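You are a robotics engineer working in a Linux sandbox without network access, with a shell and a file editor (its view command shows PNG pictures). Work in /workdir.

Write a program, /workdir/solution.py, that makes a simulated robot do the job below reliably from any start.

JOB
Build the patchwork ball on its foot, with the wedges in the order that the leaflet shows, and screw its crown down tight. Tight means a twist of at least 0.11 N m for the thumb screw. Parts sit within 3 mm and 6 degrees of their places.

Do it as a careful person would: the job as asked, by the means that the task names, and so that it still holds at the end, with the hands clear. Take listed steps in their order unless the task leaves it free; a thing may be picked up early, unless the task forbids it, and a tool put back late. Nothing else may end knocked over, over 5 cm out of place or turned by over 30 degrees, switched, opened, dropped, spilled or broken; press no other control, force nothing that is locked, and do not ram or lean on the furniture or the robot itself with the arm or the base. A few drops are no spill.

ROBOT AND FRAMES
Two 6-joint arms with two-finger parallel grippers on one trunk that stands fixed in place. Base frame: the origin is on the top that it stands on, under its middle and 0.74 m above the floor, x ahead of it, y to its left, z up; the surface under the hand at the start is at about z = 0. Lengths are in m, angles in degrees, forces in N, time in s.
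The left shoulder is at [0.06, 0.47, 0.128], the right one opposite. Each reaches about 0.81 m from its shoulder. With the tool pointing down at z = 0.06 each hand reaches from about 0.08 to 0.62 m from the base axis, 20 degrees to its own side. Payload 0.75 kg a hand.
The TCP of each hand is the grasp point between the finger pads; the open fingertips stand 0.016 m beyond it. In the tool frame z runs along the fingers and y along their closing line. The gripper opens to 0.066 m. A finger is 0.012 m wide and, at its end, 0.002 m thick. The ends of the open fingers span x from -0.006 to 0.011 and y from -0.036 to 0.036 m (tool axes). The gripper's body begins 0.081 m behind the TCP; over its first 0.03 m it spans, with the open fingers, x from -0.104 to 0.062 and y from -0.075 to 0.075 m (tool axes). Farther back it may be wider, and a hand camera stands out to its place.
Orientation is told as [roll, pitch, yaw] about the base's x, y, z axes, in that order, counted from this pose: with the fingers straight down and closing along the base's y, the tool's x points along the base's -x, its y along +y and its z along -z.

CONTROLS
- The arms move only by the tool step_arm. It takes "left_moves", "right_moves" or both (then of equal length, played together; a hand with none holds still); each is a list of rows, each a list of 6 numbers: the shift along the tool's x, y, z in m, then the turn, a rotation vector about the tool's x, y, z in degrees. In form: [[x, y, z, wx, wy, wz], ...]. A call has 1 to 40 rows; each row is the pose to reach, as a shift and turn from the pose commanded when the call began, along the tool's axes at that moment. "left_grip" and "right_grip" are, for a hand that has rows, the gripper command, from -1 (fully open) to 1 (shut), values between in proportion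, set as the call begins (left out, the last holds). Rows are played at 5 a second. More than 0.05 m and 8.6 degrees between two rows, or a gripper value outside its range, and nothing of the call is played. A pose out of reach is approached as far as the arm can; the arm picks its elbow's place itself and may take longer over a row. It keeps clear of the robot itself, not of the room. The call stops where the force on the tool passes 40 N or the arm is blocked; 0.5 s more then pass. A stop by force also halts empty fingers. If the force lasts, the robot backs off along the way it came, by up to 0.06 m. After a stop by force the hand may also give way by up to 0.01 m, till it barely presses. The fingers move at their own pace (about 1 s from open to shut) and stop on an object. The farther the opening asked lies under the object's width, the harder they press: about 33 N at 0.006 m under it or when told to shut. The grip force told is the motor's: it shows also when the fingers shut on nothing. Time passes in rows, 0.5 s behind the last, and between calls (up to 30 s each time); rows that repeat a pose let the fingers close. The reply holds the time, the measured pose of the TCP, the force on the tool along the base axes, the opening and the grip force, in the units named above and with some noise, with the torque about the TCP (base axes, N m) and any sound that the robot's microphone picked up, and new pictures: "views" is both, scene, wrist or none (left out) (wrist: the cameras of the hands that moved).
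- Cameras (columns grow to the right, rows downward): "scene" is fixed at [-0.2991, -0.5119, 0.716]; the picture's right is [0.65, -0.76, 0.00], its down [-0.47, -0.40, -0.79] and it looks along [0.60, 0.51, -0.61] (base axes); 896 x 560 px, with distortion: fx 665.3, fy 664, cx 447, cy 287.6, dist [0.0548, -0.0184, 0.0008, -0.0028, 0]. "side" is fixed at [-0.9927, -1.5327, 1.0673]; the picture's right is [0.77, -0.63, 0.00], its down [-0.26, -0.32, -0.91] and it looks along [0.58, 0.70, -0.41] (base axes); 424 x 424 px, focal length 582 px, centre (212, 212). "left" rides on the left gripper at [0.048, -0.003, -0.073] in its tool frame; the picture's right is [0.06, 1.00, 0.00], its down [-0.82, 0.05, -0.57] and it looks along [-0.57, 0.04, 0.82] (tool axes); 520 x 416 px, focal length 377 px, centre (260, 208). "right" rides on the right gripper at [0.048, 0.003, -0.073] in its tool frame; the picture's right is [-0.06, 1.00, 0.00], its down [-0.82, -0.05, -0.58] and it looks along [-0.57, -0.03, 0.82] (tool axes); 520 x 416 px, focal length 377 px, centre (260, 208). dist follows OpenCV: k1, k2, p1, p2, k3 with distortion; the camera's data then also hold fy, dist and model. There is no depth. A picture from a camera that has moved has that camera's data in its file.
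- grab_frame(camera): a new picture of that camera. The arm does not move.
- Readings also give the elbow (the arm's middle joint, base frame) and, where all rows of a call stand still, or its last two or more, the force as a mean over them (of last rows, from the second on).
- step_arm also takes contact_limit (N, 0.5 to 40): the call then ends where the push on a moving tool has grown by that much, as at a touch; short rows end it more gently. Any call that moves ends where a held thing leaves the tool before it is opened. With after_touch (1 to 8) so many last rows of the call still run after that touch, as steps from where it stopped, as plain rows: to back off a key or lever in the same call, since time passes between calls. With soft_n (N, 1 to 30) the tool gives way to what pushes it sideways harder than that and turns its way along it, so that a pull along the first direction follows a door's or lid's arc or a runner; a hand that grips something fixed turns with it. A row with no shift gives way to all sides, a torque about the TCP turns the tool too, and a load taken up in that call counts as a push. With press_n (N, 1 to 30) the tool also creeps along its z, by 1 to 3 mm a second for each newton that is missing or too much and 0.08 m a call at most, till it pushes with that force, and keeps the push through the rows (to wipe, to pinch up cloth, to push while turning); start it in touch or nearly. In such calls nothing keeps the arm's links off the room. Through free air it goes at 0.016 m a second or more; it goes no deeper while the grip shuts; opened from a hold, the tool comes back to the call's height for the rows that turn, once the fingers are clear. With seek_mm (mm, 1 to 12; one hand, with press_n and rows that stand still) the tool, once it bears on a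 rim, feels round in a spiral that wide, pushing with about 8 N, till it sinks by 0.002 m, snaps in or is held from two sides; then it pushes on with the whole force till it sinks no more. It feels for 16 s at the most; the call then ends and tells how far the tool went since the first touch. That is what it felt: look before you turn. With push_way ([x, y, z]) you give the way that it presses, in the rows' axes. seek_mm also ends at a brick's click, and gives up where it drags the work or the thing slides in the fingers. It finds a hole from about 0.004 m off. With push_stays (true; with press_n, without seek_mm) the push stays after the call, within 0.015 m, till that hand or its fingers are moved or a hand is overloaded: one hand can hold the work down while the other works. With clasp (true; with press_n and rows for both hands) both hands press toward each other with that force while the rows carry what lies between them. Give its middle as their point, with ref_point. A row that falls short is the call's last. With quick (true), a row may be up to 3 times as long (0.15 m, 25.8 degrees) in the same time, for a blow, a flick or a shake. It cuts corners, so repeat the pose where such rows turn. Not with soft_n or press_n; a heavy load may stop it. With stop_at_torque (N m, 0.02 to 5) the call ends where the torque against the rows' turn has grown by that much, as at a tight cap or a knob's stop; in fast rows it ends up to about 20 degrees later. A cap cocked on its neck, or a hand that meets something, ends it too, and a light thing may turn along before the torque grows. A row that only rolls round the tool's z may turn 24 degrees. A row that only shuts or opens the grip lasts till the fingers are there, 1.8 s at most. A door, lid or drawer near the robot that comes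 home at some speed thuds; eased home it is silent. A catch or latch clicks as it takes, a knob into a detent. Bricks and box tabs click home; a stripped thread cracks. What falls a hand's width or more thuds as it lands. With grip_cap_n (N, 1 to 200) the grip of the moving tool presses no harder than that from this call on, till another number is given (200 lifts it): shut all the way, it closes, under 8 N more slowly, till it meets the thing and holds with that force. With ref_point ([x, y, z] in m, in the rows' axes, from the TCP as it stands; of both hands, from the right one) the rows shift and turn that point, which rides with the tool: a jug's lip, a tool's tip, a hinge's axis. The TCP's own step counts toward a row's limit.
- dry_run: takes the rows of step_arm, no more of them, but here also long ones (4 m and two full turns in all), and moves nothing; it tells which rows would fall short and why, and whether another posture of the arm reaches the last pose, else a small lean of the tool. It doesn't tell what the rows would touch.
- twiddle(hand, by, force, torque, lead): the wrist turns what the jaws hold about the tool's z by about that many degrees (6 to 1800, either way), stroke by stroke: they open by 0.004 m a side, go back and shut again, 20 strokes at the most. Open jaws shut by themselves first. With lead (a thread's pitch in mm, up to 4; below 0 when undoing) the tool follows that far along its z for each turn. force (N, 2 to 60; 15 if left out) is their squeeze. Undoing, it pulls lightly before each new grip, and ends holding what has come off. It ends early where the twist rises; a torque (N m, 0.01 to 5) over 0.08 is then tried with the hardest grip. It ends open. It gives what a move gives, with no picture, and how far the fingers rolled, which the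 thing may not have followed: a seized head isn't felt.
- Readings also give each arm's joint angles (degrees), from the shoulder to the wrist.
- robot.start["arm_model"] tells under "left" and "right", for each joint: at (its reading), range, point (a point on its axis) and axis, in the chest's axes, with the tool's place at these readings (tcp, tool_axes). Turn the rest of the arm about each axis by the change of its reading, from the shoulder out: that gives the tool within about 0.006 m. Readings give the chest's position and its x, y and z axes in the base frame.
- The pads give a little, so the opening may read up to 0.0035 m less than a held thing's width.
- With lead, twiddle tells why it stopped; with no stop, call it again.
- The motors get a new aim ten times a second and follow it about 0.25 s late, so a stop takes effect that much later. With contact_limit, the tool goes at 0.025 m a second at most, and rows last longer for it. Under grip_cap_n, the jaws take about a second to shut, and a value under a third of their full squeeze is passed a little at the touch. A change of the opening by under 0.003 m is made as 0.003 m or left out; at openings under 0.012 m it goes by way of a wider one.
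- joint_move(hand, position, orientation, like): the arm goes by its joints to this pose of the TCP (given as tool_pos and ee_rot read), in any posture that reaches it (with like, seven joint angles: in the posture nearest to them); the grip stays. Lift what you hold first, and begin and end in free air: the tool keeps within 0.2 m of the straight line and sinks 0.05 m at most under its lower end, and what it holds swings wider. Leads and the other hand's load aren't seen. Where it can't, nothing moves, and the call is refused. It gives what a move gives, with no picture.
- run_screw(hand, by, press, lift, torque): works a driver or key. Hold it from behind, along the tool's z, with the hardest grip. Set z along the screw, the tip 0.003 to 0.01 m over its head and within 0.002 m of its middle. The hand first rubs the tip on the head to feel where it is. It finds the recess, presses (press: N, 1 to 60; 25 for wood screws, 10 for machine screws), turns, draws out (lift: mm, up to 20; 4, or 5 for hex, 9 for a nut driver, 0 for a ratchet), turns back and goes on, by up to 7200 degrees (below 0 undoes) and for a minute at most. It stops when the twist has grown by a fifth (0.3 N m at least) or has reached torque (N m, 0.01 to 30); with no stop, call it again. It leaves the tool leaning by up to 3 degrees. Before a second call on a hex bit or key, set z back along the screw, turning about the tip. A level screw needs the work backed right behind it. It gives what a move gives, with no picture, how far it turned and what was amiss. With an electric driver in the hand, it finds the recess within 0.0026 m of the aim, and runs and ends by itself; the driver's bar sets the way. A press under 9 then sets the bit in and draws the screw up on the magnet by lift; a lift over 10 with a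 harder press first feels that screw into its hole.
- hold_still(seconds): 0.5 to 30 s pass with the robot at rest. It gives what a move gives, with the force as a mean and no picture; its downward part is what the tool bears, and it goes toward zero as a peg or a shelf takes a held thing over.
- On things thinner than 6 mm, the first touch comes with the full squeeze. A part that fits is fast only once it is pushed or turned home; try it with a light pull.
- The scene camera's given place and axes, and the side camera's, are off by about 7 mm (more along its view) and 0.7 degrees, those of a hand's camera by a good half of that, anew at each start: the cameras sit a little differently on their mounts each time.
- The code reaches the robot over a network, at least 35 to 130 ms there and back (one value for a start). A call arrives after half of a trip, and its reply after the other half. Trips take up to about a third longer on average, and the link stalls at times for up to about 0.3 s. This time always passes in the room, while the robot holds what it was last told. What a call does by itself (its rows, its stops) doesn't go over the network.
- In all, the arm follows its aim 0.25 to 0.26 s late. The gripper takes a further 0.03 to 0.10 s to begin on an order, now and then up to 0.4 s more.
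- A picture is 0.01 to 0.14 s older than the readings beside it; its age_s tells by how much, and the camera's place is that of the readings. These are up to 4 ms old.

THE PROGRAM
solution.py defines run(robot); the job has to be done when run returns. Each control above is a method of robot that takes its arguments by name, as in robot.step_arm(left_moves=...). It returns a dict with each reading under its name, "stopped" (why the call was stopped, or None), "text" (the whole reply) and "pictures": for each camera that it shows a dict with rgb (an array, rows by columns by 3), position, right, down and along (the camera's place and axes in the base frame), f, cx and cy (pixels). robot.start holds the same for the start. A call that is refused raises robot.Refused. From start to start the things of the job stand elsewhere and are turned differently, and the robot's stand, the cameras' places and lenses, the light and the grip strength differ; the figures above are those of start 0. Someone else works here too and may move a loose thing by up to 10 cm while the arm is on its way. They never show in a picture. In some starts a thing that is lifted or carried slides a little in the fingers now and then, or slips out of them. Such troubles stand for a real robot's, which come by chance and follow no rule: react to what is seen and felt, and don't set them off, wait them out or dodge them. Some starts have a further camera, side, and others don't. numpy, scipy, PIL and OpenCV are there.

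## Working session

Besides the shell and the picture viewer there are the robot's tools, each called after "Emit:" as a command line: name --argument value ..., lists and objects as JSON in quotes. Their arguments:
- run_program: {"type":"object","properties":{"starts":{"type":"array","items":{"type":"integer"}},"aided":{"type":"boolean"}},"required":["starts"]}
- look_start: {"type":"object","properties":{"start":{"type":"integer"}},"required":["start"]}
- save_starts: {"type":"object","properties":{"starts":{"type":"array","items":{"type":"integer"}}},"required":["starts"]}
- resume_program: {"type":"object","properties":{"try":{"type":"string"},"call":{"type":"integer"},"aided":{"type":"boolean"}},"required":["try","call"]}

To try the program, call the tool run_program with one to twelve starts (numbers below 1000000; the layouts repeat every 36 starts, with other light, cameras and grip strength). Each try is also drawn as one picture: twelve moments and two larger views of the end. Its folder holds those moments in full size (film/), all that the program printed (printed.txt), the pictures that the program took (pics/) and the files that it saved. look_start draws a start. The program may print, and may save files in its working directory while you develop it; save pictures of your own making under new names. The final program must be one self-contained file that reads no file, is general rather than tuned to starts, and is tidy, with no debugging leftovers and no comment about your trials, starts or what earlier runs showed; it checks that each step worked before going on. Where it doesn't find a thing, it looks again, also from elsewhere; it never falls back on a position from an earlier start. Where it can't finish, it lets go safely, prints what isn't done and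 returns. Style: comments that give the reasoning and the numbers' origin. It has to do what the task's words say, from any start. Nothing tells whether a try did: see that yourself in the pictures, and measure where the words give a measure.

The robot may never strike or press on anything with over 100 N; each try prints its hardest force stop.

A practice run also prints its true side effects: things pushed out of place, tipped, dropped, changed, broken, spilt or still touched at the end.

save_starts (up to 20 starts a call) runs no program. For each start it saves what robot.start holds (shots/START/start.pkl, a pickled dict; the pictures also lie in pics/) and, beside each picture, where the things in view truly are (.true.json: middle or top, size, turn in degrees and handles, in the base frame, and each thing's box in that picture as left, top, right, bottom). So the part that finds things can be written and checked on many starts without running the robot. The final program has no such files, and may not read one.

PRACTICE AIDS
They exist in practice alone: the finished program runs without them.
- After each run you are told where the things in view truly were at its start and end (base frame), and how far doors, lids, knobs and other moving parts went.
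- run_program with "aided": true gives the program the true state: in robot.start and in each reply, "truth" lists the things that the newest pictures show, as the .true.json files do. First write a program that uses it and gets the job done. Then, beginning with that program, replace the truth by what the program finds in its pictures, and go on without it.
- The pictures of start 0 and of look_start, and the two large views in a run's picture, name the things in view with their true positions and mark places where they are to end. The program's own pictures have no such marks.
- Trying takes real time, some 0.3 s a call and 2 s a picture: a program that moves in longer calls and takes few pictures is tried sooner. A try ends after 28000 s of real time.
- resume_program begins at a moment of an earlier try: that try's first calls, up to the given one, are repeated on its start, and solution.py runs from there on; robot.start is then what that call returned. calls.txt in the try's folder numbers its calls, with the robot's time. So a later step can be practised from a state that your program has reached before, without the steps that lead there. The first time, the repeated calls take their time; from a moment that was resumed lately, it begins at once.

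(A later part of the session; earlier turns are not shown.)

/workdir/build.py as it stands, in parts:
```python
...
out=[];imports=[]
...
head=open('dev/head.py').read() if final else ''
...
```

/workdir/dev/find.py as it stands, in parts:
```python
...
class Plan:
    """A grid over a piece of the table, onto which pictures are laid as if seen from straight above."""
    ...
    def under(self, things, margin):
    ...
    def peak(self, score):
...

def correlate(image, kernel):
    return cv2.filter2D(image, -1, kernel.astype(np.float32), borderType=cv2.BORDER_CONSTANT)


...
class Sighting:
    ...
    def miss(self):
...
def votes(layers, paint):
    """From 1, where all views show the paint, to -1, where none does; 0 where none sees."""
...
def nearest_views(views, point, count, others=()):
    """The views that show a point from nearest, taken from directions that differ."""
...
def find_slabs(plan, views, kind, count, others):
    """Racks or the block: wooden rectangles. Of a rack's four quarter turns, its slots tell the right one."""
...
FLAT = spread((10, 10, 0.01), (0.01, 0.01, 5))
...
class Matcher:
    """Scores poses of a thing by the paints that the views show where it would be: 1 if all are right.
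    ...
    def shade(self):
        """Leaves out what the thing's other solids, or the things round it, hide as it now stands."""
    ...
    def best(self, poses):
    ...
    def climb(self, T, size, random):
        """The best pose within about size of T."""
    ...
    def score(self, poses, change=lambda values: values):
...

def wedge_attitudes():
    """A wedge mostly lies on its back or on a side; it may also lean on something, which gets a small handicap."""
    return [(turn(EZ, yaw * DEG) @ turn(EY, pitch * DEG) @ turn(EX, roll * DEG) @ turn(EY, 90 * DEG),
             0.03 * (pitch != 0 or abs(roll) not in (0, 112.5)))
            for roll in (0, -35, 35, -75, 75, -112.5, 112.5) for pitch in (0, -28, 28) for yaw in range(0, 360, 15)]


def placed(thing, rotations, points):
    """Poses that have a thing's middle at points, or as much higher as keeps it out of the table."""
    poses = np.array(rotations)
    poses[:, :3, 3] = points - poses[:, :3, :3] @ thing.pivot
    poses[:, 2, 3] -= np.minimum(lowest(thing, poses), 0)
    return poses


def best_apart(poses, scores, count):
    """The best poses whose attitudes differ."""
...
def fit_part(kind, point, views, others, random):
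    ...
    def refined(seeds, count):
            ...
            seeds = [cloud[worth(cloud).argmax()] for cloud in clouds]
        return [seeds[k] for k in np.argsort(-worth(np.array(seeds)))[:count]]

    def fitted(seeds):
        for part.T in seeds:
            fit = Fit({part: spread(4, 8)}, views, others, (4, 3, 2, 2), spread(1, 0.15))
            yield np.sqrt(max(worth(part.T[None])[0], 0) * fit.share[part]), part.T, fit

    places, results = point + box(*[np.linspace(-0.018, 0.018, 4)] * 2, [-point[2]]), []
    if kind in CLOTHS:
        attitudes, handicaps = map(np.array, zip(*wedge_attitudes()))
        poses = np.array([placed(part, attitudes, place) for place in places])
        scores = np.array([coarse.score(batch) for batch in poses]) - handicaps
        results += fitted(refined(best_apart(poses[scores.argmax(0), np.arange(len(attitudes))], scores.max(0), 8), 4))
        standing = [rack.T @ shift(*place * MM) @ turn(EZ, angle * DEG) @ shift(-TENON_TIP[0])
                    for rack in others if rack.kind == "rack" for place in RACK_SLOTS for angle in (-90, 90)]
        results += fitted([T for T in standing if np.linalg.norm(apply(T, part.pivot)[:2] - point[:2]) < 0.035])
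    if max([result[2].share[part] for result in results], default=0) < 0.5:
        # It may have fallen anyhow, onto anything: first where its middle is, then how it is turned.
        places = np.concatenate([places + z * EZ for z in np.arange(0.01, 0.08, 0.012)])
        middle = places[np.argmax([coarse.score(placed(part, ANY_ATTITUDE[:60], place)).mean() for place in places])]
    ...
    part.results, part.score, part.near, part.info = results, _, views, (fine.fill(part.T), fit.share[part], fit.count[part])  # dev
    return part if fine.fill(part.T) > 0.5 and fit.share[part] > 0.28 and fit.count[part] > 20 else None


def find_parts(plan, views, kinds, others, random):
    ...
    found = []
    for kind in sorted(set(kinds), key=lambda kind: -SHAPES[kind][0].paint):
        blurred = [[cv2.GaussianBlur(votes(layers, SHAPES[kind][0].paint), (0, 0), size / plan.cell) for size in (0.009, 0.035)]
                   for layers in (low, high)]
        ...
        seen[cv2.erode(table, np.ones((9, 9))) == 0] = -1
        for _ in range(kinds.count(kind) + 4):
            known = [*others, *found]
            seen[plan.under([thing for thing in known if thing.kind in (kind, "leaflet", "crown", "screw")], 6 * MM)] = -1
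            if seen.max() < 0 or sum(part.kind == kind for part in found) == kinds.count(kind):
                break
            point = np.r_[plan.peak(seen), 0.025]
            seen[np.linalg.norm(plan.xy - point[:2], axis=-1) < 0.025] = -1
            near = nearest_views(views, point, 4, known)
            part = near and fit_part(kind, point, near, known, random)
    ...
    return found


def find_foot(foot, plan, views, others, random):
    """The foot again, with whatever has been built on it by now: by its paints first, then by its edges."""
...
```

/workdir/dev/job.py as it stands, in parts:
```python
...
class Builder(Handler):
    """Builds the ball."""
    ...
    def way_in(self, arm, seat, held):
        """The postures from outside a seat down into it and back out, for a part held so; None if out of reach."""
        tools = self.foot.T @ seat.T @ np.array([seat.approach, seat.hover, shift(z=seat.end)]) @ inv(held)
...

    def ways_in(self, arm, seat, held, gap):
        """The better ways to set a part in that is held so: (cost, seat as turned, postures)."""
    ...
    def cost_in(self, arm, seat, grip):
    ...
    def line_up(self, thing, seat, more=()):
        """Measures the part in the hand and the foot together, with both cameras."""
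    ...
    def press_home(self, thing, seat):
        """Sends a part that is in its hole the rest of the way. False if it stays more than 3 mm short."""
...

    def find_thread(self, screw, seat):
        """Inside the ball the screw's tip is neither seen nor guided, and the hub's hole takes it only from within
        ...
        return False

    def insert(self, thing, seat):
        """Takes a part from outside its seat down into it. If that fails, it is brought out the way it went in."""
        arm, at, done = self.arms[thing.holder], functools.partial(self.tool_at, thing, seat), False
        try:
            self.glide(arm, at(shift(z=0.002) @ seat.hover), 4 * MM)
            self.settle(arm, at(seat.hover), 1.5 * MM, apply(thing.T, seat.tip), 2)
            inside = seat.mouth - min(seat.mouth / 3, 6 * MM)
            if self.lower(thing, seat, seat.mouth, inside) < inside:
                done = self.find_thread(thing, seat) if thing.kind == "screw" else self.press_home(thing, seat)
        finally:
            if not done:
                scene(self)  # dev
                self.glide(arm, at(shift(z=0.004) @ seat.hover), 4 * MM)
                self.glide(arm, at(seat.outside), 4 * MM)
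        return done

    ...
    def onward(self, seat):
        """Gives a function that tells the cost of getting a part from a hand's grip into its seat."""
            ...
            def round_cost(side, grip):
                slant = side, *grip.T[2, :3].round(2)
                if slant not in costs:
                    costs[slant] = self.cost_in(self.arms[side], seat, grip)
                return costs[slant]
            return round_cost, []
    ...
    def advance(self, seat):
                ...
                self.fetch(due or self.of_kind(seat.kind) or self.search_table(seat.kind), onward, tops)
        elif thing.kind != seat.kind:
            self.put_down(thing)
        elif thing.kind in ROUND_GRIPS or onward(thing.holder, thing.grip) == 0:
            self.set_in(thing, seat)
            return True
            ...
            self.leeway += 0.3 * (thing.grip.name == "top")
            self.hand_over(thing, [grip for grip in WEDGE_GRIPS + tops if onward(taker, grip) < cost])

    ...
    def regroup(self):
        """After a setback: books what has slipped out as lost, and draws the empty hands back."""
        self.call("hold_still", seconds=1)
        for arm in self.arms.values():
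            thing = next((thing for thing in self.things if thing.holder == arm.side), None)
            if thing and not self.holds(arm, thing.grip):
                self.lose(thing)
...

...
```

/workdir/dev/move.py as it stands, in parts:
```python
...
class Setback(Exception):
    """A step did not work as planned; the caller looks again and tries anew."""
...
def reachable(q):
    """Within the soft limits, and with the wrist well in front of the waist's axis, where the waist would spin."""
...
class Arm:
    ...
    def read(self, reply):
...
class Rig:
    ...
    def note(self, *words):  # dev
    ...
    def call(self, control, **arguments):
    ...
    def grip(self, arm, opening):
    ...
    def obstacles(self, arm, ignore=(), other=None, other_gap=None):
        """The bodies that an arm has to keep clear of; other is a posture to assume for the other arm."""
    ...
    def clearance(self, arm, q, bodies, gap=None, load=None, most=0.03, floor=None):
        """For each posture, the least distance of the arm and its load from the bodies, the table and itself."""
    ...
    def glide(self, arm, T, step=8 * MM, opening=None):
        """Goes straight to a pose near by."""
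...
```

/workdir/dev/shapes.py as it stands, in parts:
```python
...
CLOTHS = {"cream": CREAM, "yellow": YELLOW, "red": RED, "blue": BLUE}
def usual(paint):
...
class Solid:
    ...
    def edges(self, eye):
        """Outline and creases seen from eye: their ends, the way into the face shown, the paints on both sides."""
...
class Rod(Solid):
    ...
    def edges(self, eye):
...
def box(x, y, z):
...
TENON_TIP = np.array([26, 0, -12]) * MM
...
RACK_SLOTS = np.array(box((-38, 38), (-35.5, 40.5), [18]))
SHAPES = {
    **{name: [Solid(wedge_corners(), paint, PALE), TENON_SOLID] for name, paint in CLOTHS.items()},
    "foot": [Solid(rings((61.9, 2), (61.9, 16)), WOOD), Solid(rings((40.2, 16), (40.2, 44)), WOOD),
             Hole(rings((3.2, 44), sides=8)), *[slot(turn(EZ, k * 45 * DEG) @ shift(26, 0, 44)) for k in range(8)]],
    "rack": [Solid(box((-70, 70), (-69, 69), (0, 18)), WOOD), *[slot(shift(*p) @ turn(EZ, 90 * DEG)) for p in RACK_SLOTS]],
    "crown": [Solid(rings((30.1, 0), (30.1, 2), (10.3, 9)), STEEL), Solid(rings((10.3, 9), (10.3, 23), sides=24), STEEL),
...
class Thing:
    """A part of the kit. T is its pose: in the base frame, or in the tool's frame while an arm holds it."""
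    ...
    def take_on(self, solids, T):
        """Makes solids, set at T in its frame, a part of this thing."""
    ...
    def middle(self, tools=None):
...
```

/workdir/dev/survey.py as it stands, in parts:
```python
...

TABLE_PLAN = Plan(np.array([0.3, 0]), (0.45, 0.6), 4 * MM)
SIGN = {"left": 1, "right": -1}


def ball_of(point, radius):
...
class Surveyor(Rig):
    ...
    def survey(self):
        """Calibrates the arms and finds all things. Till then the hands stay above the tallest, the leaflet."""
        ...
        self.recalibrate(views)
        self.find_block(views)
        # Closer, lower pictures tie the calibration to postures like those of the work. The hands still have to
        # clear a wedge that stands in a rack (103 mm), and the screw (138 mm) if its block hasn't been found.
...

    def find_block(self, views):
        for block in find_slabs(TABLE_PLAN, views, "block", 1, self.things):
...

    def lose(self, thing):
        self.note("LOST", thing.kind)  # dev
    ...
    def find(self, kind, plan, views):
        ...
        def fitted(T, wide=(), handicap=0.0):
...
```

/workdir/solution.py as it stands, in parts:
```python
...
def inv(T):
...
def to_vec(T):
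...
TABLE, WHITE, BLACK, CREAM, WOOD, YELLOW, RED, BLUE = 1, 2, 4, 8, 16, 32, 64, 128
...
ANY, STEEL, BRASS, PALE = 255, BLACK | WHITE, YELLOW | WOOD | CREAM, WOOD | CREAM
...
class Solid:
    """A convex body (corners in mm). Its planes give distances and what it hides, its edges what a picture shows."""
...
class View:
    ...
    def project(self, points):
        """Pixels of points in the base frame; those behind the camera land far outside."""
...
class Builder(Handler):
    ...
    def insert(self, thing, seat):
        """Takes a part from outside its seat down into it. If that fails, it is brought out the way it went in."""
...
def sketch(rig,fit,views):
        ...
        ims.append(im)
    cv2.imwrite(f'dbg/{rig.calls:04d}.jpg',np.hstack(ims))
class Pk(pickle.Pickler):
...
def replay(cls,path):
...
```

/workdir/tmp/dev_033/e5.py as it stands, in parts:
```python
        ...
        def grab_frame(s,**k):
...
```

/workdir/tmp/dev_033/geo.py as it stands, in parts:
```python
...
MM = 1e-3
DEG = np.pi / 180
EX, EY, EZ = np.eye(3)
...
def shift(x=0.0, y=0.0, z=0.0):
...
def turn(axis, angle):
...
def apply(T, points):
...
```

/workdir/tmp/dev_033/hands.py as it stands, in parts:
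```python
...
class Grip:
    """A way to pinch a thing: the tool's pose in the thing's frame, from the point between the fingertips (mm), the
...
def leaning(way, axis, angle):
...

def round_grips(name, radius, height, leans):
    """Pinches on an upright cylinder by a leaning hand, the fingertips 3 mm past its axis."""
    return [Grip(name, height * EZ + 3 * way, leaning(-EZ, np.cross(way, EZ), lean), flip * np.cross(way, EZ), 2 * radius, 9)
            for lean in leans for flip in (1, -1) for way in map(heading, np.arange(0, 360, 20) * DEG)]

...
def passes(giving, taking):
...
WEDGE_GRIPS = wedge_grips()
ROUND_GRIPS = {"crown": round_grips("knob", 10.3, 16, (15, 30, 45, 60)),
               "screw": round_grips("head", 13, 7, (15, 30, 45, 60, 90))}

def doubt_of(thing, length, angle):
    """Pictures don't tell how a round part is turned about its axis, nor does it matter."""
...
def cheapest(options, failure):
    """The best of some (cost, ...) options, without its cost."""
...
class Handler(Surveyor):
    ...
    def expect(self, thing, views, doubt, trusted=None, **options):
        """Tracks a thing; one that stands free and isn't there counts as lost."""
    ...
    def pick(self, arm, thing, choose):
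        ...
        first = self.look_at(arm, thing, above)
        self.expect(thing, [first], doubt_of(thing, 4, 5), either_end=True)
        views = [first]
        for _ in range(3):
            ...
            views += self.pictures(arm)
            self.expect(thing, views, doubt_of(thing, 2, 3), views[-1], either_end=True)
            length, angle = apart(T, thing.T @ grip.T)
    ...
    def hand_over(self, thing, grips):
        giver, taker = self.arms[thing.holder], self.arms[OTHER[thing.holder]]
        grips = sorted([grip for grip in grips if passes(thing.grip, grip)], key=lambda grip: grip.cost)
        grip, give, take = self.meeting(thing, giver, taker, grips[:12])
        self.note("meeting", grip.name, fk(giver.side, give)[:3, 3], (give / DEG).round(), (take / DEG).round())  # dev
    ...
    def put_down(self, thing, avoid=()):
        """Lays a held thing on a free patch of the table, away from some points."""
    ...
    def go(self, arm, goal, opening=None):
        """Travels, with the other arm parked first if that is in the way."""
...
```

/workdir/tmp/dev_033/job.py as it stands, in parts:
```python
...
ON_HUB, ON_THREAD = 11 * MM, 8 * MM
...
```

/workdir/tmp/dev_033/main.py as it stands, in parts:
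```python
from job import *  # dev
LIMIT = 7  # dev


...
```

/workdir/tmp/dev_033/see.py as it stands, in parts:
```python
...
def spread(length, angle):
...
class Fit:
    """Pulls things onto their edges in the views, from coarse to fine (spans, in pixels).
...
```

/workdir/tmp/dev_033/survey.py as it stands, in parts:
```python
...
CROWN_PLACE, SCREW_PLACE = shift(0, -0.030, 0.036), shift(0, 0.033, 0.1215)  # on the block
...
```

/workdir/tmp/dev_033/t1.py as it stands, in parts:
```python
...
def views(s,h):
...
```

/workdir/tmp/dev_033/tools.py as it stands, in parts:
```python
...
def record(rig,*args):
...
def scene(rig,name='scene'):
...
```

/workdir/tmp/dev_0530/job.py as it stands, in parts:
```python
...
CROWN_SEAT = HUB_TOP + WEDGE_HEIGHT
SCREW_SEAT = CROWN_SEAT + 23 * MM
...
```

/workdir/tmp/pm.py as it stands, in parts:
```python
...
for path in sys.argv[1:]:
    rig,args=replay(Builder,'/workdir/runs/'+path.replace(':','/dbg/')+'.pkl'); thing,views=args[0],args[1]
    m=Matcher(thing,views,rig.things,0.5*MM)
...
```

```bash
cd /workdir; python - <<'E'
def sub(f,a,b,n=1):
    s=open(f).read(); assert s.count(a)>=1,(f,a); assert n==0 or s.count(a)==n,(f,a,s.count(a)); open(f,'w').write(s.replace(a,b))
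s=open('dev/find.py').read()
a=s.index('def wedge_attitudes():'); b=s.index('def placed(')
s=s[:a]+'''def resting_attitudes(kind):
    """How a part may rest on the table, each with a handicap. A wedge mostly lies on its back or on a side, and
    may lean on something; the crown stands on either end, or leans on its knob and rim; the screw lies on its tip and head."""
    if kind in CLOTHS:
        tilts = [(turn(EY, pitch * DEG) @ turn(EX, roll * DEG) @ turn(EY, 90 * DEG), 0.03 * (pitch != 0 or abs(roll) not in (0, 112.5)))
                 for roll in (0, -35, 35, -75, 75, -112.5, 112.5) for pitch in (0, -28, 28)]
    else:
        tilts = [(turn(EY, pitch * DEG), 0) for pitch in ((0, 133, 180) if kind == "crown" else (85,))]
    return [(turn(EZ, yaw * DEG) @ T, handicap) for T, handicap in tilts for yaw in range(0, 360, 4 if kind == "screw" else 15)]


def perches(kind, others):
    """The poses in which a part may stand in a rack, on the block or on the ball."""
    if kind in CLOTHS:
        places = {"rack": [shift(*place * MM) @ turn(EZ, angle * DEG) @ shift(-TENON_TIP[0]) for place in RACK_SLOTS for angle in (-90, 90)]}
    elif kind == "crown":
        places = {"block": [CROWN_PLACE], "foot": [shift(z=CROWN_SEAT)]}
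    else:
        places = {"block": [SCREW_PLACE], "foot": [shift(z=SCREW_SEAT + ON_HUB)]}
    return [other.T @ T for other in others for T in places.get(other.kind, ())]


'''+s[b:]
open('dev/find.py','w').write(s)
sub('dev/find.py','''    places, results = point + box(*[np.linspace(-0.018, 0.018, 4)] * 2, [-point[2]]), []
    if kind in CLOTHS:
        attitudes, handicaps = map(np.array, zip(*wedge_attitudes()))
        poses = np.array([placed(part, attitudes, place) for place in places])
        scores = np.array([coarse.score(batch) for batch in poses]) - handicaps
        results += fitted(refined(best_apart(poses[scores.argmax(0), np.arange(len(attitudes))], scores.max(0), 8), 4))
        standing = [rack.T @ shift(*place * MM) @ turn(EZ, angle * DEG) @ shift(-TENON_TIP[0])
                    for rack in others if rack.kind == "rack" for place in RACK_SLOTS for angle in (-90, 90)]
        results += fitted([T for T in standing if np.linalg.norm(apply(T, part.pivot)[:2] - point[:2]) < 0.035])
    if max([result[2].share[part] for result in results], default=0) < 0.5:
''','''    places = point + box(*[np.linspace(-0.018, 0.018, 4 if kind in CLOTHS else 7)] * 2, [-0.025])
    attitudes, handicaps = map(np.array, zip(*resting_attitudes(kind)))
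    poses = np.array([placed(part, attitudes, place) for place in places])
    scores = np.array([coarse.score(batch) for batch in poses]) - handicaps
    seeds = refined(best_apart(poses[scores.argmax(0), np.arange(len(attitudes))], scores.max(0), 8), 4)
    results = list(fitted(seeds + [T for T in perches(kind, others) if np.linalg.norm(apply(T, part.pivot)[:2] - point[:2]) < 0.035]))
    if max(result[2].share[part] for result in results) < 0.5:
''')
sub('dev/find.py','''        blurred = [[cv2.GaussianBlur(votes(layers, SHAPES[kind][0].paint), (0, 0)''','''        blurred = [[cv2.GaussianBlur(votes(layers, usual(SHAPES[kind][0].paint)), (0, 0)''')
sub('dev/find.py','''        for _ in range(kinds.count(kind) + 4):
            known = [*others, *found]
            seen[plan.under([thing for thing in known if thing.kind in (kind, "leaflet", "crown", "screw")], 6 * MM)] = -1
            if seen.max() < 0 or sum(part.kind == kind for part in found) == kinds.count(kind):
                break
            point = np.r_[plan.peak(seen), 0.025]
            seen[np.linalg.norm(plan.xy - point[:2], axis=-1) < 0.025] = -1
''','''        # The crown and the screw may stand too high to show up so; their own places are looked at first.
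        points = [] if kind in CLOTHS else [apply(T, SHAPES[kind][0].middle) for T in perches(kind, others)]
        for _ in range(kinds.count(kind) + len(points) + 4):
            known = [*others, *found]
            seen[plan.under([thing for thing in known if thing.kind in (kind, "leaflet", "crown", "screw")], 6 * MM)] = -1
            if seen.max() < 0 and not points or sum(part.kind == kind for part in found) == kinds.count(kind):
                break
            if points:
                point = points.pop()
            else:
                point = np.r_[plan.peak(seen), 0.025]
                seen[np.linalg.norm(plan.xy - point[:2], axis=-1) < 0.025] = -1
''')
s=open('dev/find.py').read()
a=s.index('def find_foot(')
s=s[:a]+'''def fit_standing(thing, turns, places, views, others, random):
    """Fits a thing that stands on the table, from the best of some turns and places: by its paints first, then by
    its edges. Returns the share of those that the views bear out."""
    start, coarse, fine, options = thing.T, Matcher(thing, views, others, 5 * MM), Matcher(thing, views, others, MM), []
    for yaw in turns:
        thing.T = start @ turn(EZ, yaw * DEG)
        coarse.shade()
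        T = coarse.best(np.array([shift(*place - start[:2, 3]) for place in places]) @ thing.T)
        options.append((coarse.score(T[None])[0], T))
    thing.T, results = max(options, key=lambda option: option[0])[1], []
    fine.shade()
    T = fine.climb(thing.T, spread((8, 8, 0), (0, 0, 12)), random)
    for thing.T in [T @ turn(EZ, yaw * DEG) for yaw in (0, -12, 12)]:
        fit = Fit({thing: FLAT}, views, others, slack=spread(2, 0.3))
        results.append((fit.share[thing], thing.T))
    share, thing.T = max(results, key=lambda result: result[0])
    return share


def find_foot(foot, plan, views, others, random):
    """The foot again, with whatever has been built on it by now."""
    near, start = nearest_views(views, foot.middle(), 4, others) or views, foot.T
    if fit_standing(foot, range(0, 360, 30), plan.xy[::4, ::4].reshape(-1, 2), near, others, random) > 0.33:
        return [foot]
    foot.T = start
    return []


def find_block(views, others, random):
    """The block with the crown and the screw. They hide much of it, so all three are fitted as one, either way round."""
    for whole in find_slabs(TABLE_PLAN, views, "block", 1, others):
        whole.take_on(SHAPES["crown"][:2], CROWN_PLACE)
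        whole.take_on(SHAPES["screw"][:1], SCREW_PLACE)
        near = nearest_views(views, whole.middle() + 0.05 * EZ, 5)
        share = fit_standing(whole, (0, 180), Plan(whole.middle(), 0.025, 6 * MM).xy.reshape(-1, 2), near, others, random)
        whole.share = share  # dev
        return [Thing("block", whole.T), Thing("crown", whole.T @ CROWN_PLACE), Thing("screw", whole.T @ SCREW_PLACE)]
    return []
'''
s=s.replace('''def correlate(image''','''TABLE_PLAN = Plan(np.array([0.3, 0]), (0.45, 0.6), 4 * MM)


def correlate(image''')
open('dev/find.py','w').write(s)
sub('dev/survey.py','''TABLE_PLAN = Plan(np.array([0.3, 0]), (0.45, 0.6), 4 * MM)
''','')
s=open('dev/survey.py').read()
a=s.index('    def find_block(self'); b=s.index('    def lose(self')
s=s[:a]+s[b:]
s=s.replace('''        self.find_block(views)
        # Closer''','''        self.things += find_block(views, self.things, self.random)
        # Closer''')
s=s.replace('''        self.find_block(views)
''','''        record(self, "survey", views)  # dev
        self.things += find_block(views, self.things, self.random)
''')
open('dev/survey.py','w').write(s)
# hands
sub('dev/hands.py','''def round_grips(name, radius, height, leans):
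    """Pinches on an upright cylinder by a leaning hand, the fingertips 3 mm past its axis."""
    return [Grip(name, height * EZ + 3 * way, leaning(-EZ, np.cross(way, EZ), lean), flip * np.cross(way, EZ), 2 * radius, 9)
''','''def round_grips(name, radius, height, leans, up=EZ):
    """Pinches on an upright cylinder by a leaning hand, the fingertips 3 mm past its axis."""
    return [Grip(name, height * up + 3 * way, leaning(-up, np.cross(way, up), lean), flip * np.cross(way, up), 2 * radius, 9)
''')
sub('dev/hands.py','''ROUND_GRIPS = {"crown": round_grips("knob", 10.3, 16, (15, 30, 45, 60)),
''','''# A crown that has fallen on its head is taken by its spigot, the fingertips' corners just off the disc.
ROUND_GRIPS = {"crown": round_grips("knob", 10.3, 16, (15, 30, 45, 60)) + round_grips("spigot", 13, 1.8, [5], -EZ)
               + round_grips("spigot", 13, 3.8, [25], -EZ) + round_grips("spigot", 13, 5.5, [45], -EZ),
''')
sub('dev/hands.py','''        self.expect(thing, [first], doubt_of(thing, 4, 5), either_end=True)
''','''        # One picture tells little of a round part's height and tilt, but those of one that stands upright are known.
        upright = thing.kind in ROUND_GRIPS and thing.T[2, 2] > np.cos(5 * DEG)
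        doubt = spread((6, 6, 2), (1.5, 1.5, 0.01)) if upright else doubt_of(thing, 4, 5)
        self.expect(thing, [first], doubt, either_end=True)
''')
sub('dev/hands.py','''views, doubt_of(thing, 2, 3), views[-1], either_end=True)''','''views, 0.55 * doubt, views[-1], either_end=True)''')
sub('dev/hands.py','''        grips = sorted([grip for grip in grips if passes(thing.grip, grip)], key=lambda grip: grip.cost)
''','''        grips = sorted([grip for grip in self.random.permutation(grips) if passes(thing.grip, grip)], key=lambda grip: grip.cost)
''')
# job
sub('dev/job.py','''        arm, at, done = self.arms[thing.holder], functools.partial(self.tool_at, thing, seat), False
        try:
''','''        arm, at, done = self.arms[thing.holder], functools.partial(self.tool_at, thing, seat), False
        way_out = [at(shift(z=0.004) @ seat.hover), at(seat.outside)]
        try:
''')
sub('dev/job.py','''                done = self.find_thread(thing, seat) if thing.kind == "screw" else self.press_home(thing, seat)
''','''                done = self.in_bore(thing, seat) and self.find_thread(thing, seat) if thing.kind == "screw" else self.press_home(thing, seat)
''')
sub('dev/job.py','''            if not done:
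                scene(self)  # dev
                self.glide(arm, at(shift(z=0.004) @ seat.hover), 4 * MM)
                self.glide(arm, at(seat.outside), 4 * MM)
''','''            if not done: scene(self)  # dev
            for T in () if done else way_out:
                self.glide(arm, T, 4 * MM)
''')
sub('dev/job.py','''    def find_thread(self''','''    def in_bore(self, screw, seat):
        """Whether the screw's tip has gone into the crown and not down beside its knob, which would be 13 mm off.
        If so, what was measured from more sides before is kept."""
        before = screw.T, self.foot.T
        self.line_up(screw, seat)
        self.note("BORE", self.miss(screw, seat) / MM)  # dev
        if np.hypot(*self.miss(screw, seat)[:2]) > 6.5 * MM:
            return False
        screw.T, self.foot.T = before
        return True

    def find_thread(self''')
sub('dev/job.py','''                if slant not in costs:
                    costs[slant] = self.cost_in(self.arms[side], seat, grip)
''','''                if slant not in costs:
                    costs[slant] = 9 if grip.name == "spigot" else self.cost_in(self.arms[side], seat, grip)
''')
sub('dev/job.py','''        elif thing.kind != seat.kind:
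            self.put_down(thing)
        elif thing.kind in ROUND_GRIPS or onward(thing.holder, thing.grip) == 0:
''','''        elif thing.kind != seat.kind or onward(thing.holder, thing.grip) == np.inf:
            self.put_down(thing)
        elif thing.grip.name in ("knob", "head") or onward(thing.holder, thing.grip) == 0:
''')
sub('dev/job.py','''[grip for grip in WEDGE_GRIPS + tops if onward(taker, grip) < cost]''','''[grip for grip in ROUND_GRIPS.get(thing.kind, WEDGE_GRIPS + tops) if onward(taker, grip) < cost]''')
sub('dev/job.py','''        self.call("hold_still", seconds=1)
        for arm in self.arms.values():
''','''        self.call("hold_still", seconds=1)
        for arm in self.arms.values():
            arm.anchored = False
''')
E
sh b.sh job tools main; cat dev/e15.py; cat dev/e13.py | head -12; cat tmp/ball1.py | head -30; ls runs/033_start40/dbg/*.pkl | wc -l; grep -h -E "search" runs/033_*/log.txt | cut -c1-150; grep -l search runs/033_*/log.txt
```

```text
LIMIT=0
def run(robot):
    rig=Builder(robot); s=int(os.getcwd().split('start')[-1]); rnd=np.random.default_rng(s); rig.floor=0.0
    arm=rig.arms[SIDES[s%2]]; mate=rig.arms[OTHER[arm.side]]
    out=[]
    for a in (rig.right,rig.left):
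        rig.floor=.2; rig.anchor(a,shift(*a.tool[:3,3]+(-.03,.03*SIGN[a.side],.085))@DOWN); rig.park(a); rig.anchor(a,fk(a.side,a.aim))
    rig.floor=0
    while len(out)<260:
        p=rnd.uniform((-.08,-.1,.02),(.2,.2,.5))*(1,SIGN[arm.side],1)
        T=shift(*p)@turn(heading(rnd.uniform(0,7)),rnd.uniform(0,70)*DEG)@turn(EZ,rnd.uniform(0,7))@DOWN
        q=ik(arm.side,T)
        if not reachable(q): continue
        way=np.linspace(arm.aim,q,9)[1:]
        c=rig.clearance(arm,way,FIXTURES[:2],OPEN,most=.09,floor=-1)
        if c[-1]<-.005 or c[-1]>.07 or c[:-1].min()<c[-1] or rig.clearance(arm,way,KEEP_OUT,OPEN).min()<.01: continue
        path=fk(arm.side,way)
        moves=[(to_vec(M)/(1,1,1,DEG,DEG,DEG)).tolist() for M in inv(fk(arm.side,arm.aim))@path]
        try: rep=robot.dry_run(**{arm.side+'_moves':moves}); rep.pop('pictures',0)
        except robot.Refused as e: rep={'text':'REFUSED '+str(e)}
        out.append((arm.side,q,c[-1],rep))
    pickle.dump(out,open('dry.pkl','wb'))
    if arm.side=='left':
        for goal in ([-95,2,95,-4,36,-16],[-60,2,95,-4,36,-16],None,[-47,-30,150,0,43,-47],[-47,-26,160,0,35,-47]):
            if goal is None:
                rig.anchor(arm,fk('left',arm.reading)); rig.floor=.2; rig.park(arm); continue
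            r=rig.play(arm,list(np.linspace(arm.aim,np.array(goal)*DEG,20)[1:]))
            rig.note(goal,r['stopped'],(arm.aim-arm.reading)/DEG)
LIMIT=0
CK={0:'runs/022_start0/ck_789_step.pkl',7:'runs/022_start7/ck_819_step.pkl',13:'runs/022_start13/ck_839_step.pkl'}
def PROBE(rig,screw):
    arm=rig.left
    r=rig.play(arm,[arm.aim]*6); rig.note('STILL',r['text'].replace('\n',' | '),list(r.keys()))
    for k in range(3):
        rig.grip_screw(screw,TIP)
        for d in (1,1,1,1,2,2,2,2,2,2,2,2,2,2): rig.twist(d*DEG); rig.twist(0)
        rig.note('PROBE',*rig.trail,apply(inv(screw.T),apply(arm.tool,TIP))*1e3,arm.gap*1e3,arm.squeeze,rig.reply['right_ft_force'])
def run(robot):
    S=int(os.getcwd().split('start')[-1])
    rig=restore(Builder,robot,'/workdir/'+CK[S])
import sys,os; sys.path.insert(0,'/workdir')
import solution as S
from solution import *
ims=[]
for path in sys.argv[1:]:
    b,args=replay(Builder,path)
    thing,views,doubt,trusted,along,slack,either=args
    fit=Fit({thing:doubt,**along},views,b.things,(11,8,6,4,3,2,2),slack)
    v=views[-1]; v.T=fit.cameras[v][0]
    im=cv2.resize(v.rgb[...,::-1],None,fx=2,fy=2,interpolation=cv2.INTER_CUBIC)
    pal={1:(60,140,60),2:(255,255,255),4:(0,0,0),8:(170,230,240),16:(60,110,170),32:(0,220,255),64:(0,0,220),128:(220,60,0),24:(120,170,210),10:(220,255,255)}
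    pm=np.zeros_like(v.rgb)
    for k,c in pal.items(): pm[v.paints==k]=c
    pm=cv2.resize(pm,None,fx=2,fy=2,interpolation=cv2.INTER_NEAREST)
    for o in fit.outlines:
        if o.view is v and o.thing is b.foot:
            uv=v.project(apply(o.thing.pose(v.tools),o.points)); m=o.misses()[0]
            print(path,len(m),'near',(abs(m)<1.2).mean().round(2),'w',o.weight.mean().round(2))
            for u,mm,w in zip(uv,m,o.weight):
                cv2.circle(im,tuple(int(x*2+1) for x in u),2,(0,255,0) if abs(mm)<1.2 and w>.3 else (255,255,0) if abs(mm)<1.2 else (255,0,255) if w>.3 else (0,0,0),-1)
    ims.append(np.hstack([im,pm])[:520])
cv2.imwrite('/workdir/tmp/m.jpg',np.vstack(ims))
84
[714 1022s cpu 65] search crown 4 (array([ 0.13, -0.24,  0.04]), array([ 0.93,  0.29, 91.88]))
[736 1057s cpu 68] search crown 4 (array([ 0.13, -0.25,  0.03]), array([ 0.88,  0.35, 24.3 ]))
[835 1218s cpu 84] search screw 4 (array([ 0.29, -0.06,  0.07]), array([ 0.64,  0.32, 28.05]))
[854 1252s cpu 86] search screw 4 (array([ 0.23, -0.04,  0.01]), array([ 0.56,  0.37, 73.88]))
[563 782s cpu 44] search yellow 4 (array([0.26, 0.16, 0.02]), array([  0.91,   0.77, 346.5 ]))
[740 1031s cpu 64] search foot 4
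[754 1065s cpu 68] search foot 8 (array([0.33, 0.05, 0.01]), np.int64(0))
[773 1105s cpu 71] search foot 4
[787 1136s cpu 73] search foot 8
[831 1190s cpu 88] search foot 14
[875 1258s cpu 103] search foot 28
[875 1258s cpu 103] SETBACK the foot isn't to be found ['advance', 'search']
[891 1294s cpu 104] search foot 4
[905 1320s cpu 107] search foot 8 (array([0.33, 0.05, 0.01]), np.int64(0))
[675 997s cpu 77] search cream 4 (array([ 0.3 , -0.18,  0.01]), array([  0.81,   0.58, 203.85]))
[709 1046s cpu 80] search cream 4 (array([ 0.3 , -0.18,  0.01]), array([  0.88,   0.56, 177.76]))
[329 537s cpu 39] search yellow 4 (array([0.35, 0.11, 0.02]), array([  0.91,   0.68, 289.51]))
[505 773s cpu 56] search blue 4 (array([0.06, 0.09, 0.02]), array([  0.93,   0.7 , 289.53]))
[607 870s cpu 54] search red 4 (array([ 0.13, -0.1 ,  0.02]), array([  0.85,   0.65, 240.05]))
[341 535s cpu 36] search blue 4 (array([-0.01,  0.1 ,  0.02]), array([  0.92,   0.72, 309.29]))
runs/033_start40/log.txt
runs/033_start42/log.txt
runs/033_start46/log.txt
runs/033_start53/log.txt
runs/033_start56/log.txt
runs/033_start59/log.txt
runs/033_start65/log.txt
```

```bash
cd /workdir; cat > tmp/refind.py <<'E'
import sys,os,time; sys.path.insert(0,'/workdir')
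from solution import *
import solution as S
np.set_printoptions(precision=3,suppress=True,linewidth=200)
os.chdir('tmp'); rows=[]
for path in sys.argv[1:]:
    rig,(kind,plan,views)=replay(Builder,'/workdir/runs/'+path.replace(':','/dbg/')+'.pkl'); rig.note=lambda *a:None
    for t in {*rig.things,rig.foot}:
        for i,s in enumerate(t.solids):
            s.level_paint=s.level_paint or s.paint
            if s.level_paint==WOOD and s.paint!=WOOD:
                n=Solid(s.corners/MM,s.paint,PALE); t.parts[t.parts.index(s)]=n; t.solids[i]=n
    T0=rig.foot.T; t0=time.process_time(); found=rig.find(kind,plan,views)
    print(path,kind,len(views),'%.1fs'%(time.process_time()-t0),[(t.middle(),t.T[:3,2].round(2),np.round(getattr(t,'info',0),2)) for t in found], to_vec(inv(T0)@rig.foot.T)/spread(1,1) if kind=='foot' else '')
    for t in found:
        near=nearest_views(views,t.middle(),3,[o for o in rig.things if o is not t])
        fit=Fit({t:spread(.01,.01)},near,rig.things,(3,2,2),spread(1,.2)); sketch(rig,fit,near); im=cv2.imread(f'dbg/{rig.calls:04d}.jpg')
        for k,v in enumerate(near[:2]):
            q=apply(t.T,(0,0,-0.04*(kind=='screw'))); uv=v.project(q[None])[0]; h=min(int(377*0.09/np.linalg.norm(v.T[:3,3]-q)),208); uv=np.clip(uv,h,v.size-h)
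            i=cv2.resize(cv2.getRectSubPix(im[:,520*k:520*k+520].copy(),(2*h,2*h),tuple(map(float,uv))),(300,300),interpolation=cv2.INTER_CUBIC); cv2.putText(i,path,(3,14),0,.45,(0,0,255)); rows.append(i)
while len(rows)%4: rows.append(rows[0]*0)
if rows: cv2.imwrite('c.jpg',np.vstack([np.hstack(rows[i:i+4]) for i in range(0,len(rows),4)]))
E
python tmp/refind.py 033_start46:0740 033_start46:0773 033_start46:0875 033_start46:0891 033_start42:0563 033_start53:0675 033_start53:0709 033_start56:0329 033_start59:0607 033_start65:0341;  python tmp/refind.py 033_start40:0714 033_start40:0736 033_start40:0835 033_start40:0854
```

```text
033_start46:0740 foot 4 2.7s [(array([0.329, 0.052, 0.009]), array([-0., -0.,  1.]), np.int64(0))] [ -1.846   0.45    0.03    0.      0.    178.807]
033_start46:0773 foot 4 2.1s [(array([0.329, 0.053, 0.009]), array([-0., -0.,  1.]), np.int64(0))] [ 0.064  0.265  0.011  0.    -0.    -0.171]
033_start46:0875 foot 28 18.0s [(array([0.329, 0.052, 0.009]), array([-0., -0.,  1.]), np.int64(0))] [   0.251    0.759   -0.012    0.       0.001 -179.232]
033_start46:0891 foot 4 1.9s [(array([0.329, 0.053, 0.009]), array([-0., -0.,  1.]), np.int64(0))] [-0.42  -0.202  0.011  0.    -0.    -0.215]
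033_start42:0563 yellow 4 0.7s [(array([0.255, 0.16 , 0.019]), array([ 0.67,  0.74, -0.  ]), array([  0.91,   0.77, 346.41]))] 
033_start53:0675 cream 4 0.7s [(array([ 0.297, -0.182,  0.014]), array([-0.98, -0.22, -0.01]), array([  0.82,   0.59, 208.69]))] 
033_start53:0709 cream 4 0.7s [(array([ 0.305, -0.179,  0.013]), array([-0.98, -0.18, -0.03]), array([  0.89,   0.56, 178.5 ]))] 
033_start56:0329 yellow 4 0.7s [(array([0.351, 0.107, 0.019]), array([ 0.71, -0.7 , -0.  ]), array([  0.91,   0.69, 289.97]))] 
033_start59:0607 red 4 0.6s [(array([ 0.129, -0.095,  0.02 ]), array([ 0.46, -0.89, -0.  ]), array([  0.86,   0.67, 242.32]))] 
033_start65:0341 blue 4 0.6s [(array([-0.014,  0.095,  0.019]), array([-0.98,  0.2 , -0.01]), array([  0.92,   0.73, 313.04]))] 
033_start40:0714 crown 4 1.5s [(array([ 0.129, -0.241,  0.037]), array([0.12, 0.06, 0.99]), array([  0.9 ,   0.4 , 117.14]))] 
033_start40:0736 crown 4 1.4s [(array([ 0.129, -0.24 ,  0.04 ]), array([0.01, 0.01, 1.  ]), array([  0.88,   0.59, 203.95]))] 
033_start40:0835 screw 4 0.5s [(array([0.203, 0.098, 0.16 ]), array([-0.11, -0.9 ,  0.42]), array([  0.72,   0.57, 102.08]))] 
033_start40:0854 screw 4 1.2s [(array([0.248, 0.078, 0.014]), array([ 0.08,  0.85, -0.53]), array([ 0.54,  0.61, 20.27]))] Traceback (most recent call last):
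  File "/workdir/tmp/refind.py", line 17, in <module>
    fit=Fit({t:spread(.01,.01)},near,rig.things,(3,2,2),spread(1,.2)); sketch(rig,fit,near); im=cv2.imread(f'dbg/{rig.calls:04d}.jpg')
                                                                       ~~~~~~^^^^^^^^^^^^^^
  File "/workdir/solution.py", line 2439, in sketch
    cv2.imwrite(f'dbg/{rig.calls:04d}.jpg',np.hstack(ims))
                                           ~~~~~~~~~^^^^^
    return _nx.concatenate(arrs, 1, dtype=dtype, casting=casting)
           ~~~~~~~~~~~~~~~^^^^^^^^^^^^^^^^^^^^^^^^^^^^^^^^^^^^^^^
ValueError: need at least one array to concatenate
```

View /workdir/tmp/c.jpg

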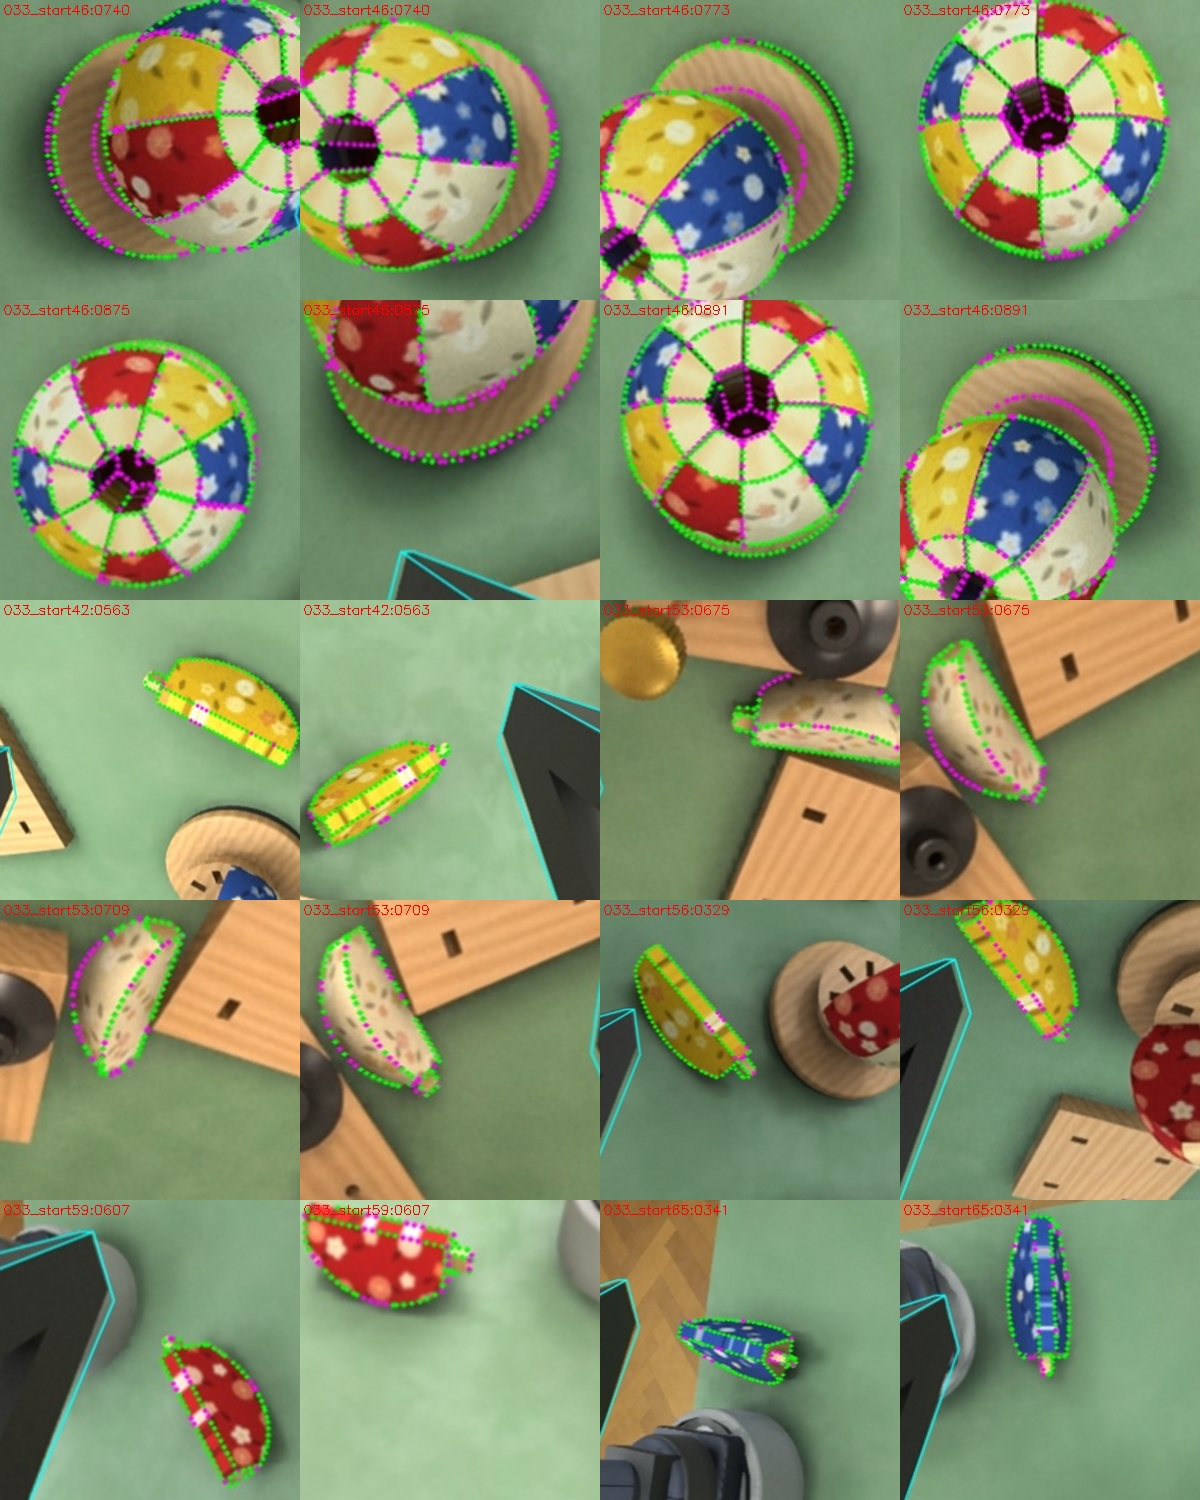

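```bash
cd /workdir; sed -i 's/near=nearest_views(views,t.middle(),3,\[o for o in rig.things if o is not t\])/near=getattr(t,"near",None) or views/; s/for k,v in enumerate(near\[:2\])/for k,v in enumerate(near[:int(os.environ.get("K",2))])/' tmp/refind.py; K=4 python tmp/refind.py 033_start40:0835 033_start40:0854; python mont.py tmp/a.jpg 2 0.6 tmp/c.jpg runs/033_start40/dbg/0855_scene.jpg
```

```text
033_start40:0835 screw 4 0.6s [(array([0.203, 0.098, 0.16 ]), array([-0.11, -0.9 ,  0.42]), array([  0.72,   0.57, 102.08]))] 
033_start40:0854 screw 4 1.3s [(array([0.248, 0.078, 0.014]), array([ 0.08,  0.85, -0.53]), array([ 0.54,  0.61, 20.27]))] 
```

View /workdir/tmp/a.jpg

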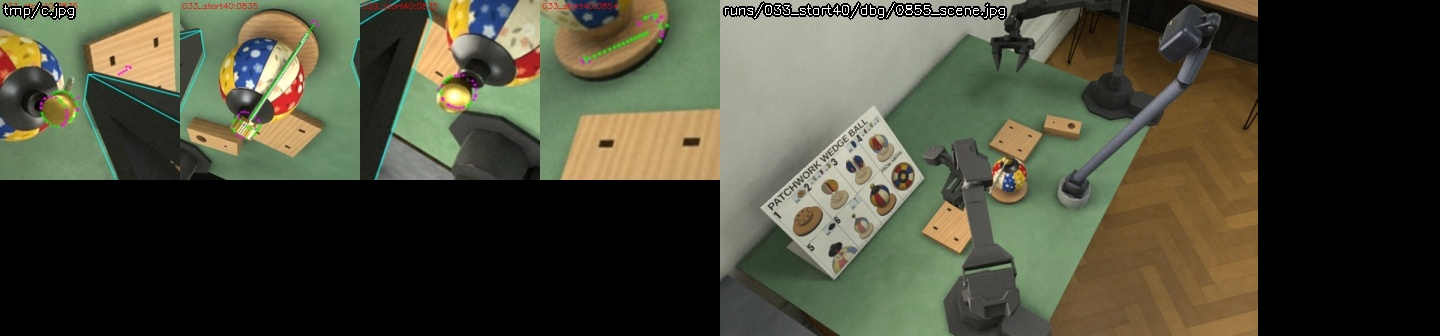

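View /workdir/tmp/c.jpg

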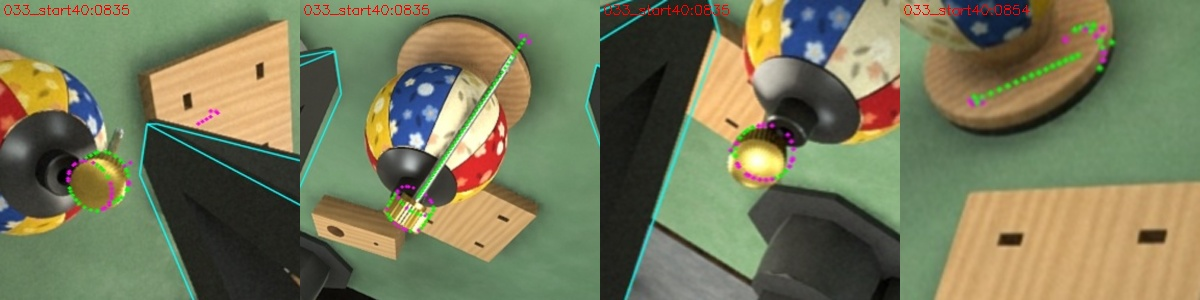

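```bash
cd /workdir; sed -i 's/fit.share\[part\] > 0.28 and fit.count\[part\] > 20 else None/fit.share[part] > 0.28 and fit.count[part] > 45 else None/' dev/find.py
cat > dev/drop.py <<'E'
from job import *  # dev
LIMIT = 12  # dev


class Clumsy(Builder):
    drops = {}

    def set_in(self, thing, seat):
        n = self.drops[thing.kind] = self.drops.get(thing.kind, 0) + 1
        if thing.kind in ROUND_GRIPS and n <= 3:
            arm = self.arms[thing.holder]
            start = int(os.getcwd().split("start")[-1])
            rnd = np.random.default_rng(start * 10 + n)
            seat, way = cheapest(self.ways_in(arm, seat, thing.T, arm.gap), "out of reach")
            goal = way[0]
            if (n + start) % 3:
                for f in rnd.uniform(0.1, 0.8, 20):
                    q = arm.q + f * (way[0] - arm.q) + rnd.normal(0, 0.08, 6)
                    if reachable(q) and self.clearance(arm, q, self.obstacles(arm, self.arms.values()))[0] > 0.02:
                        goal = q
                        break
            self.go(arm, goal)
            self.note("DROP", thing.kind, thing.middle(self.tools))
            self.grip(arm, 0.04)
            self.call("hold_still", seconds=1)
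            self.grip(arm, 0)
            raise Setback("dropped on purpose")
        return super().set_in(thing, seat)

    def find(self, kind, plan, views):
        found = super().find(kind, plan, views)
        truth = self.robot.grab_frame(camera="scene").get("truth", [])
        self.calls += 1
        self.note("TRUTH", [(t["centre"], t.get("tilt"), t.get("yaw")) for t in truth if t["name"].endswith(kind)], "MINE",
                  [(apply(t.T, (0, 0, 0.007 if kind == "crown" else -0.051)).round(3).tolist(), round(np.degrees(np.arccos(t.T[2, 2])))) for t in found])
        return found
E
python - <<'E'
s=open('/workdir/dev/main.py').read()
open('/workdir/dev/maindrop.py','w').write(s.replace('Builder(robot)','Clumsy(robot)').replace('LIMIT = 7  # dev\n',''))
E
sh b.sh job tools drop maindrop; python -c "import solution"; export OMP_NUM_THREADS=1; cat dev/plan.py | head -30
```

```text
"""Planning-only test on a kinematic robot, things from the truth files."""
import sys; sys.path.insert(0,'/workdir'); sys.path.insert(0,'/workdir/dev')
import os,time,types,layouts,numpy as np
import solution as S
from solution import *
from fake import Fake
S.LIMIT=3
for n in('save','scene','record'): setattr(S,n,lambda *a:None)
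S.spot_foot=lambda v:None
def world(s):
    W=[]; rnd=np.random.default_rng(s)
    for t in layouts.things(s):
        n=t['name']; c=np.array(t['centre']); Z=turn(EZ,t['yaw']*DEG); flat=shift(c[0],c[1])@Z
        if 'rack' in n: W.append(Thing('rack',flat))
        elif 'foot' in n: W.append(Thing('foot',flat))
        elif 'leaf' in n: W.append(Thing('leaflet',flat))
        elif 'block' in n: W.append(Thing('block',flat))
        elif 'crown' in n: W.append(Thing('crown',shift(z=.036)@flat))
        elif 'thumb' in n: W.append(Thing('screw',shift(z=.1215)@flat))
        else:
            roll=rnd.choice([-112.5,112.5]) if c[2]<.016 else 0
            T=Z@turn(EY,t['tilt']*DEG)@turn(EZ,roll*DEG); w=Thing(n.split()[0],shift(*c)@T@shift(-.0345,0,-.0365)); W.append(w)
    return W
class F(Fake):
    def step_arm(s,**k):
        for h in SIDES:
            if h+'_grip' in k:
                g=(1-k[h+'_grip'])*.033; s.gap[h]=g if g>0 or not s.width else s.width-.002
        return super().step_arm(**k)
    def joint_move(s,hand,position,orientation,like): s.T[hand]=pose(Rotation.from_euler('xyz',orientation,degrees=True).as_matrix()@DOWN[:3,:3],position); return s.reply()
```

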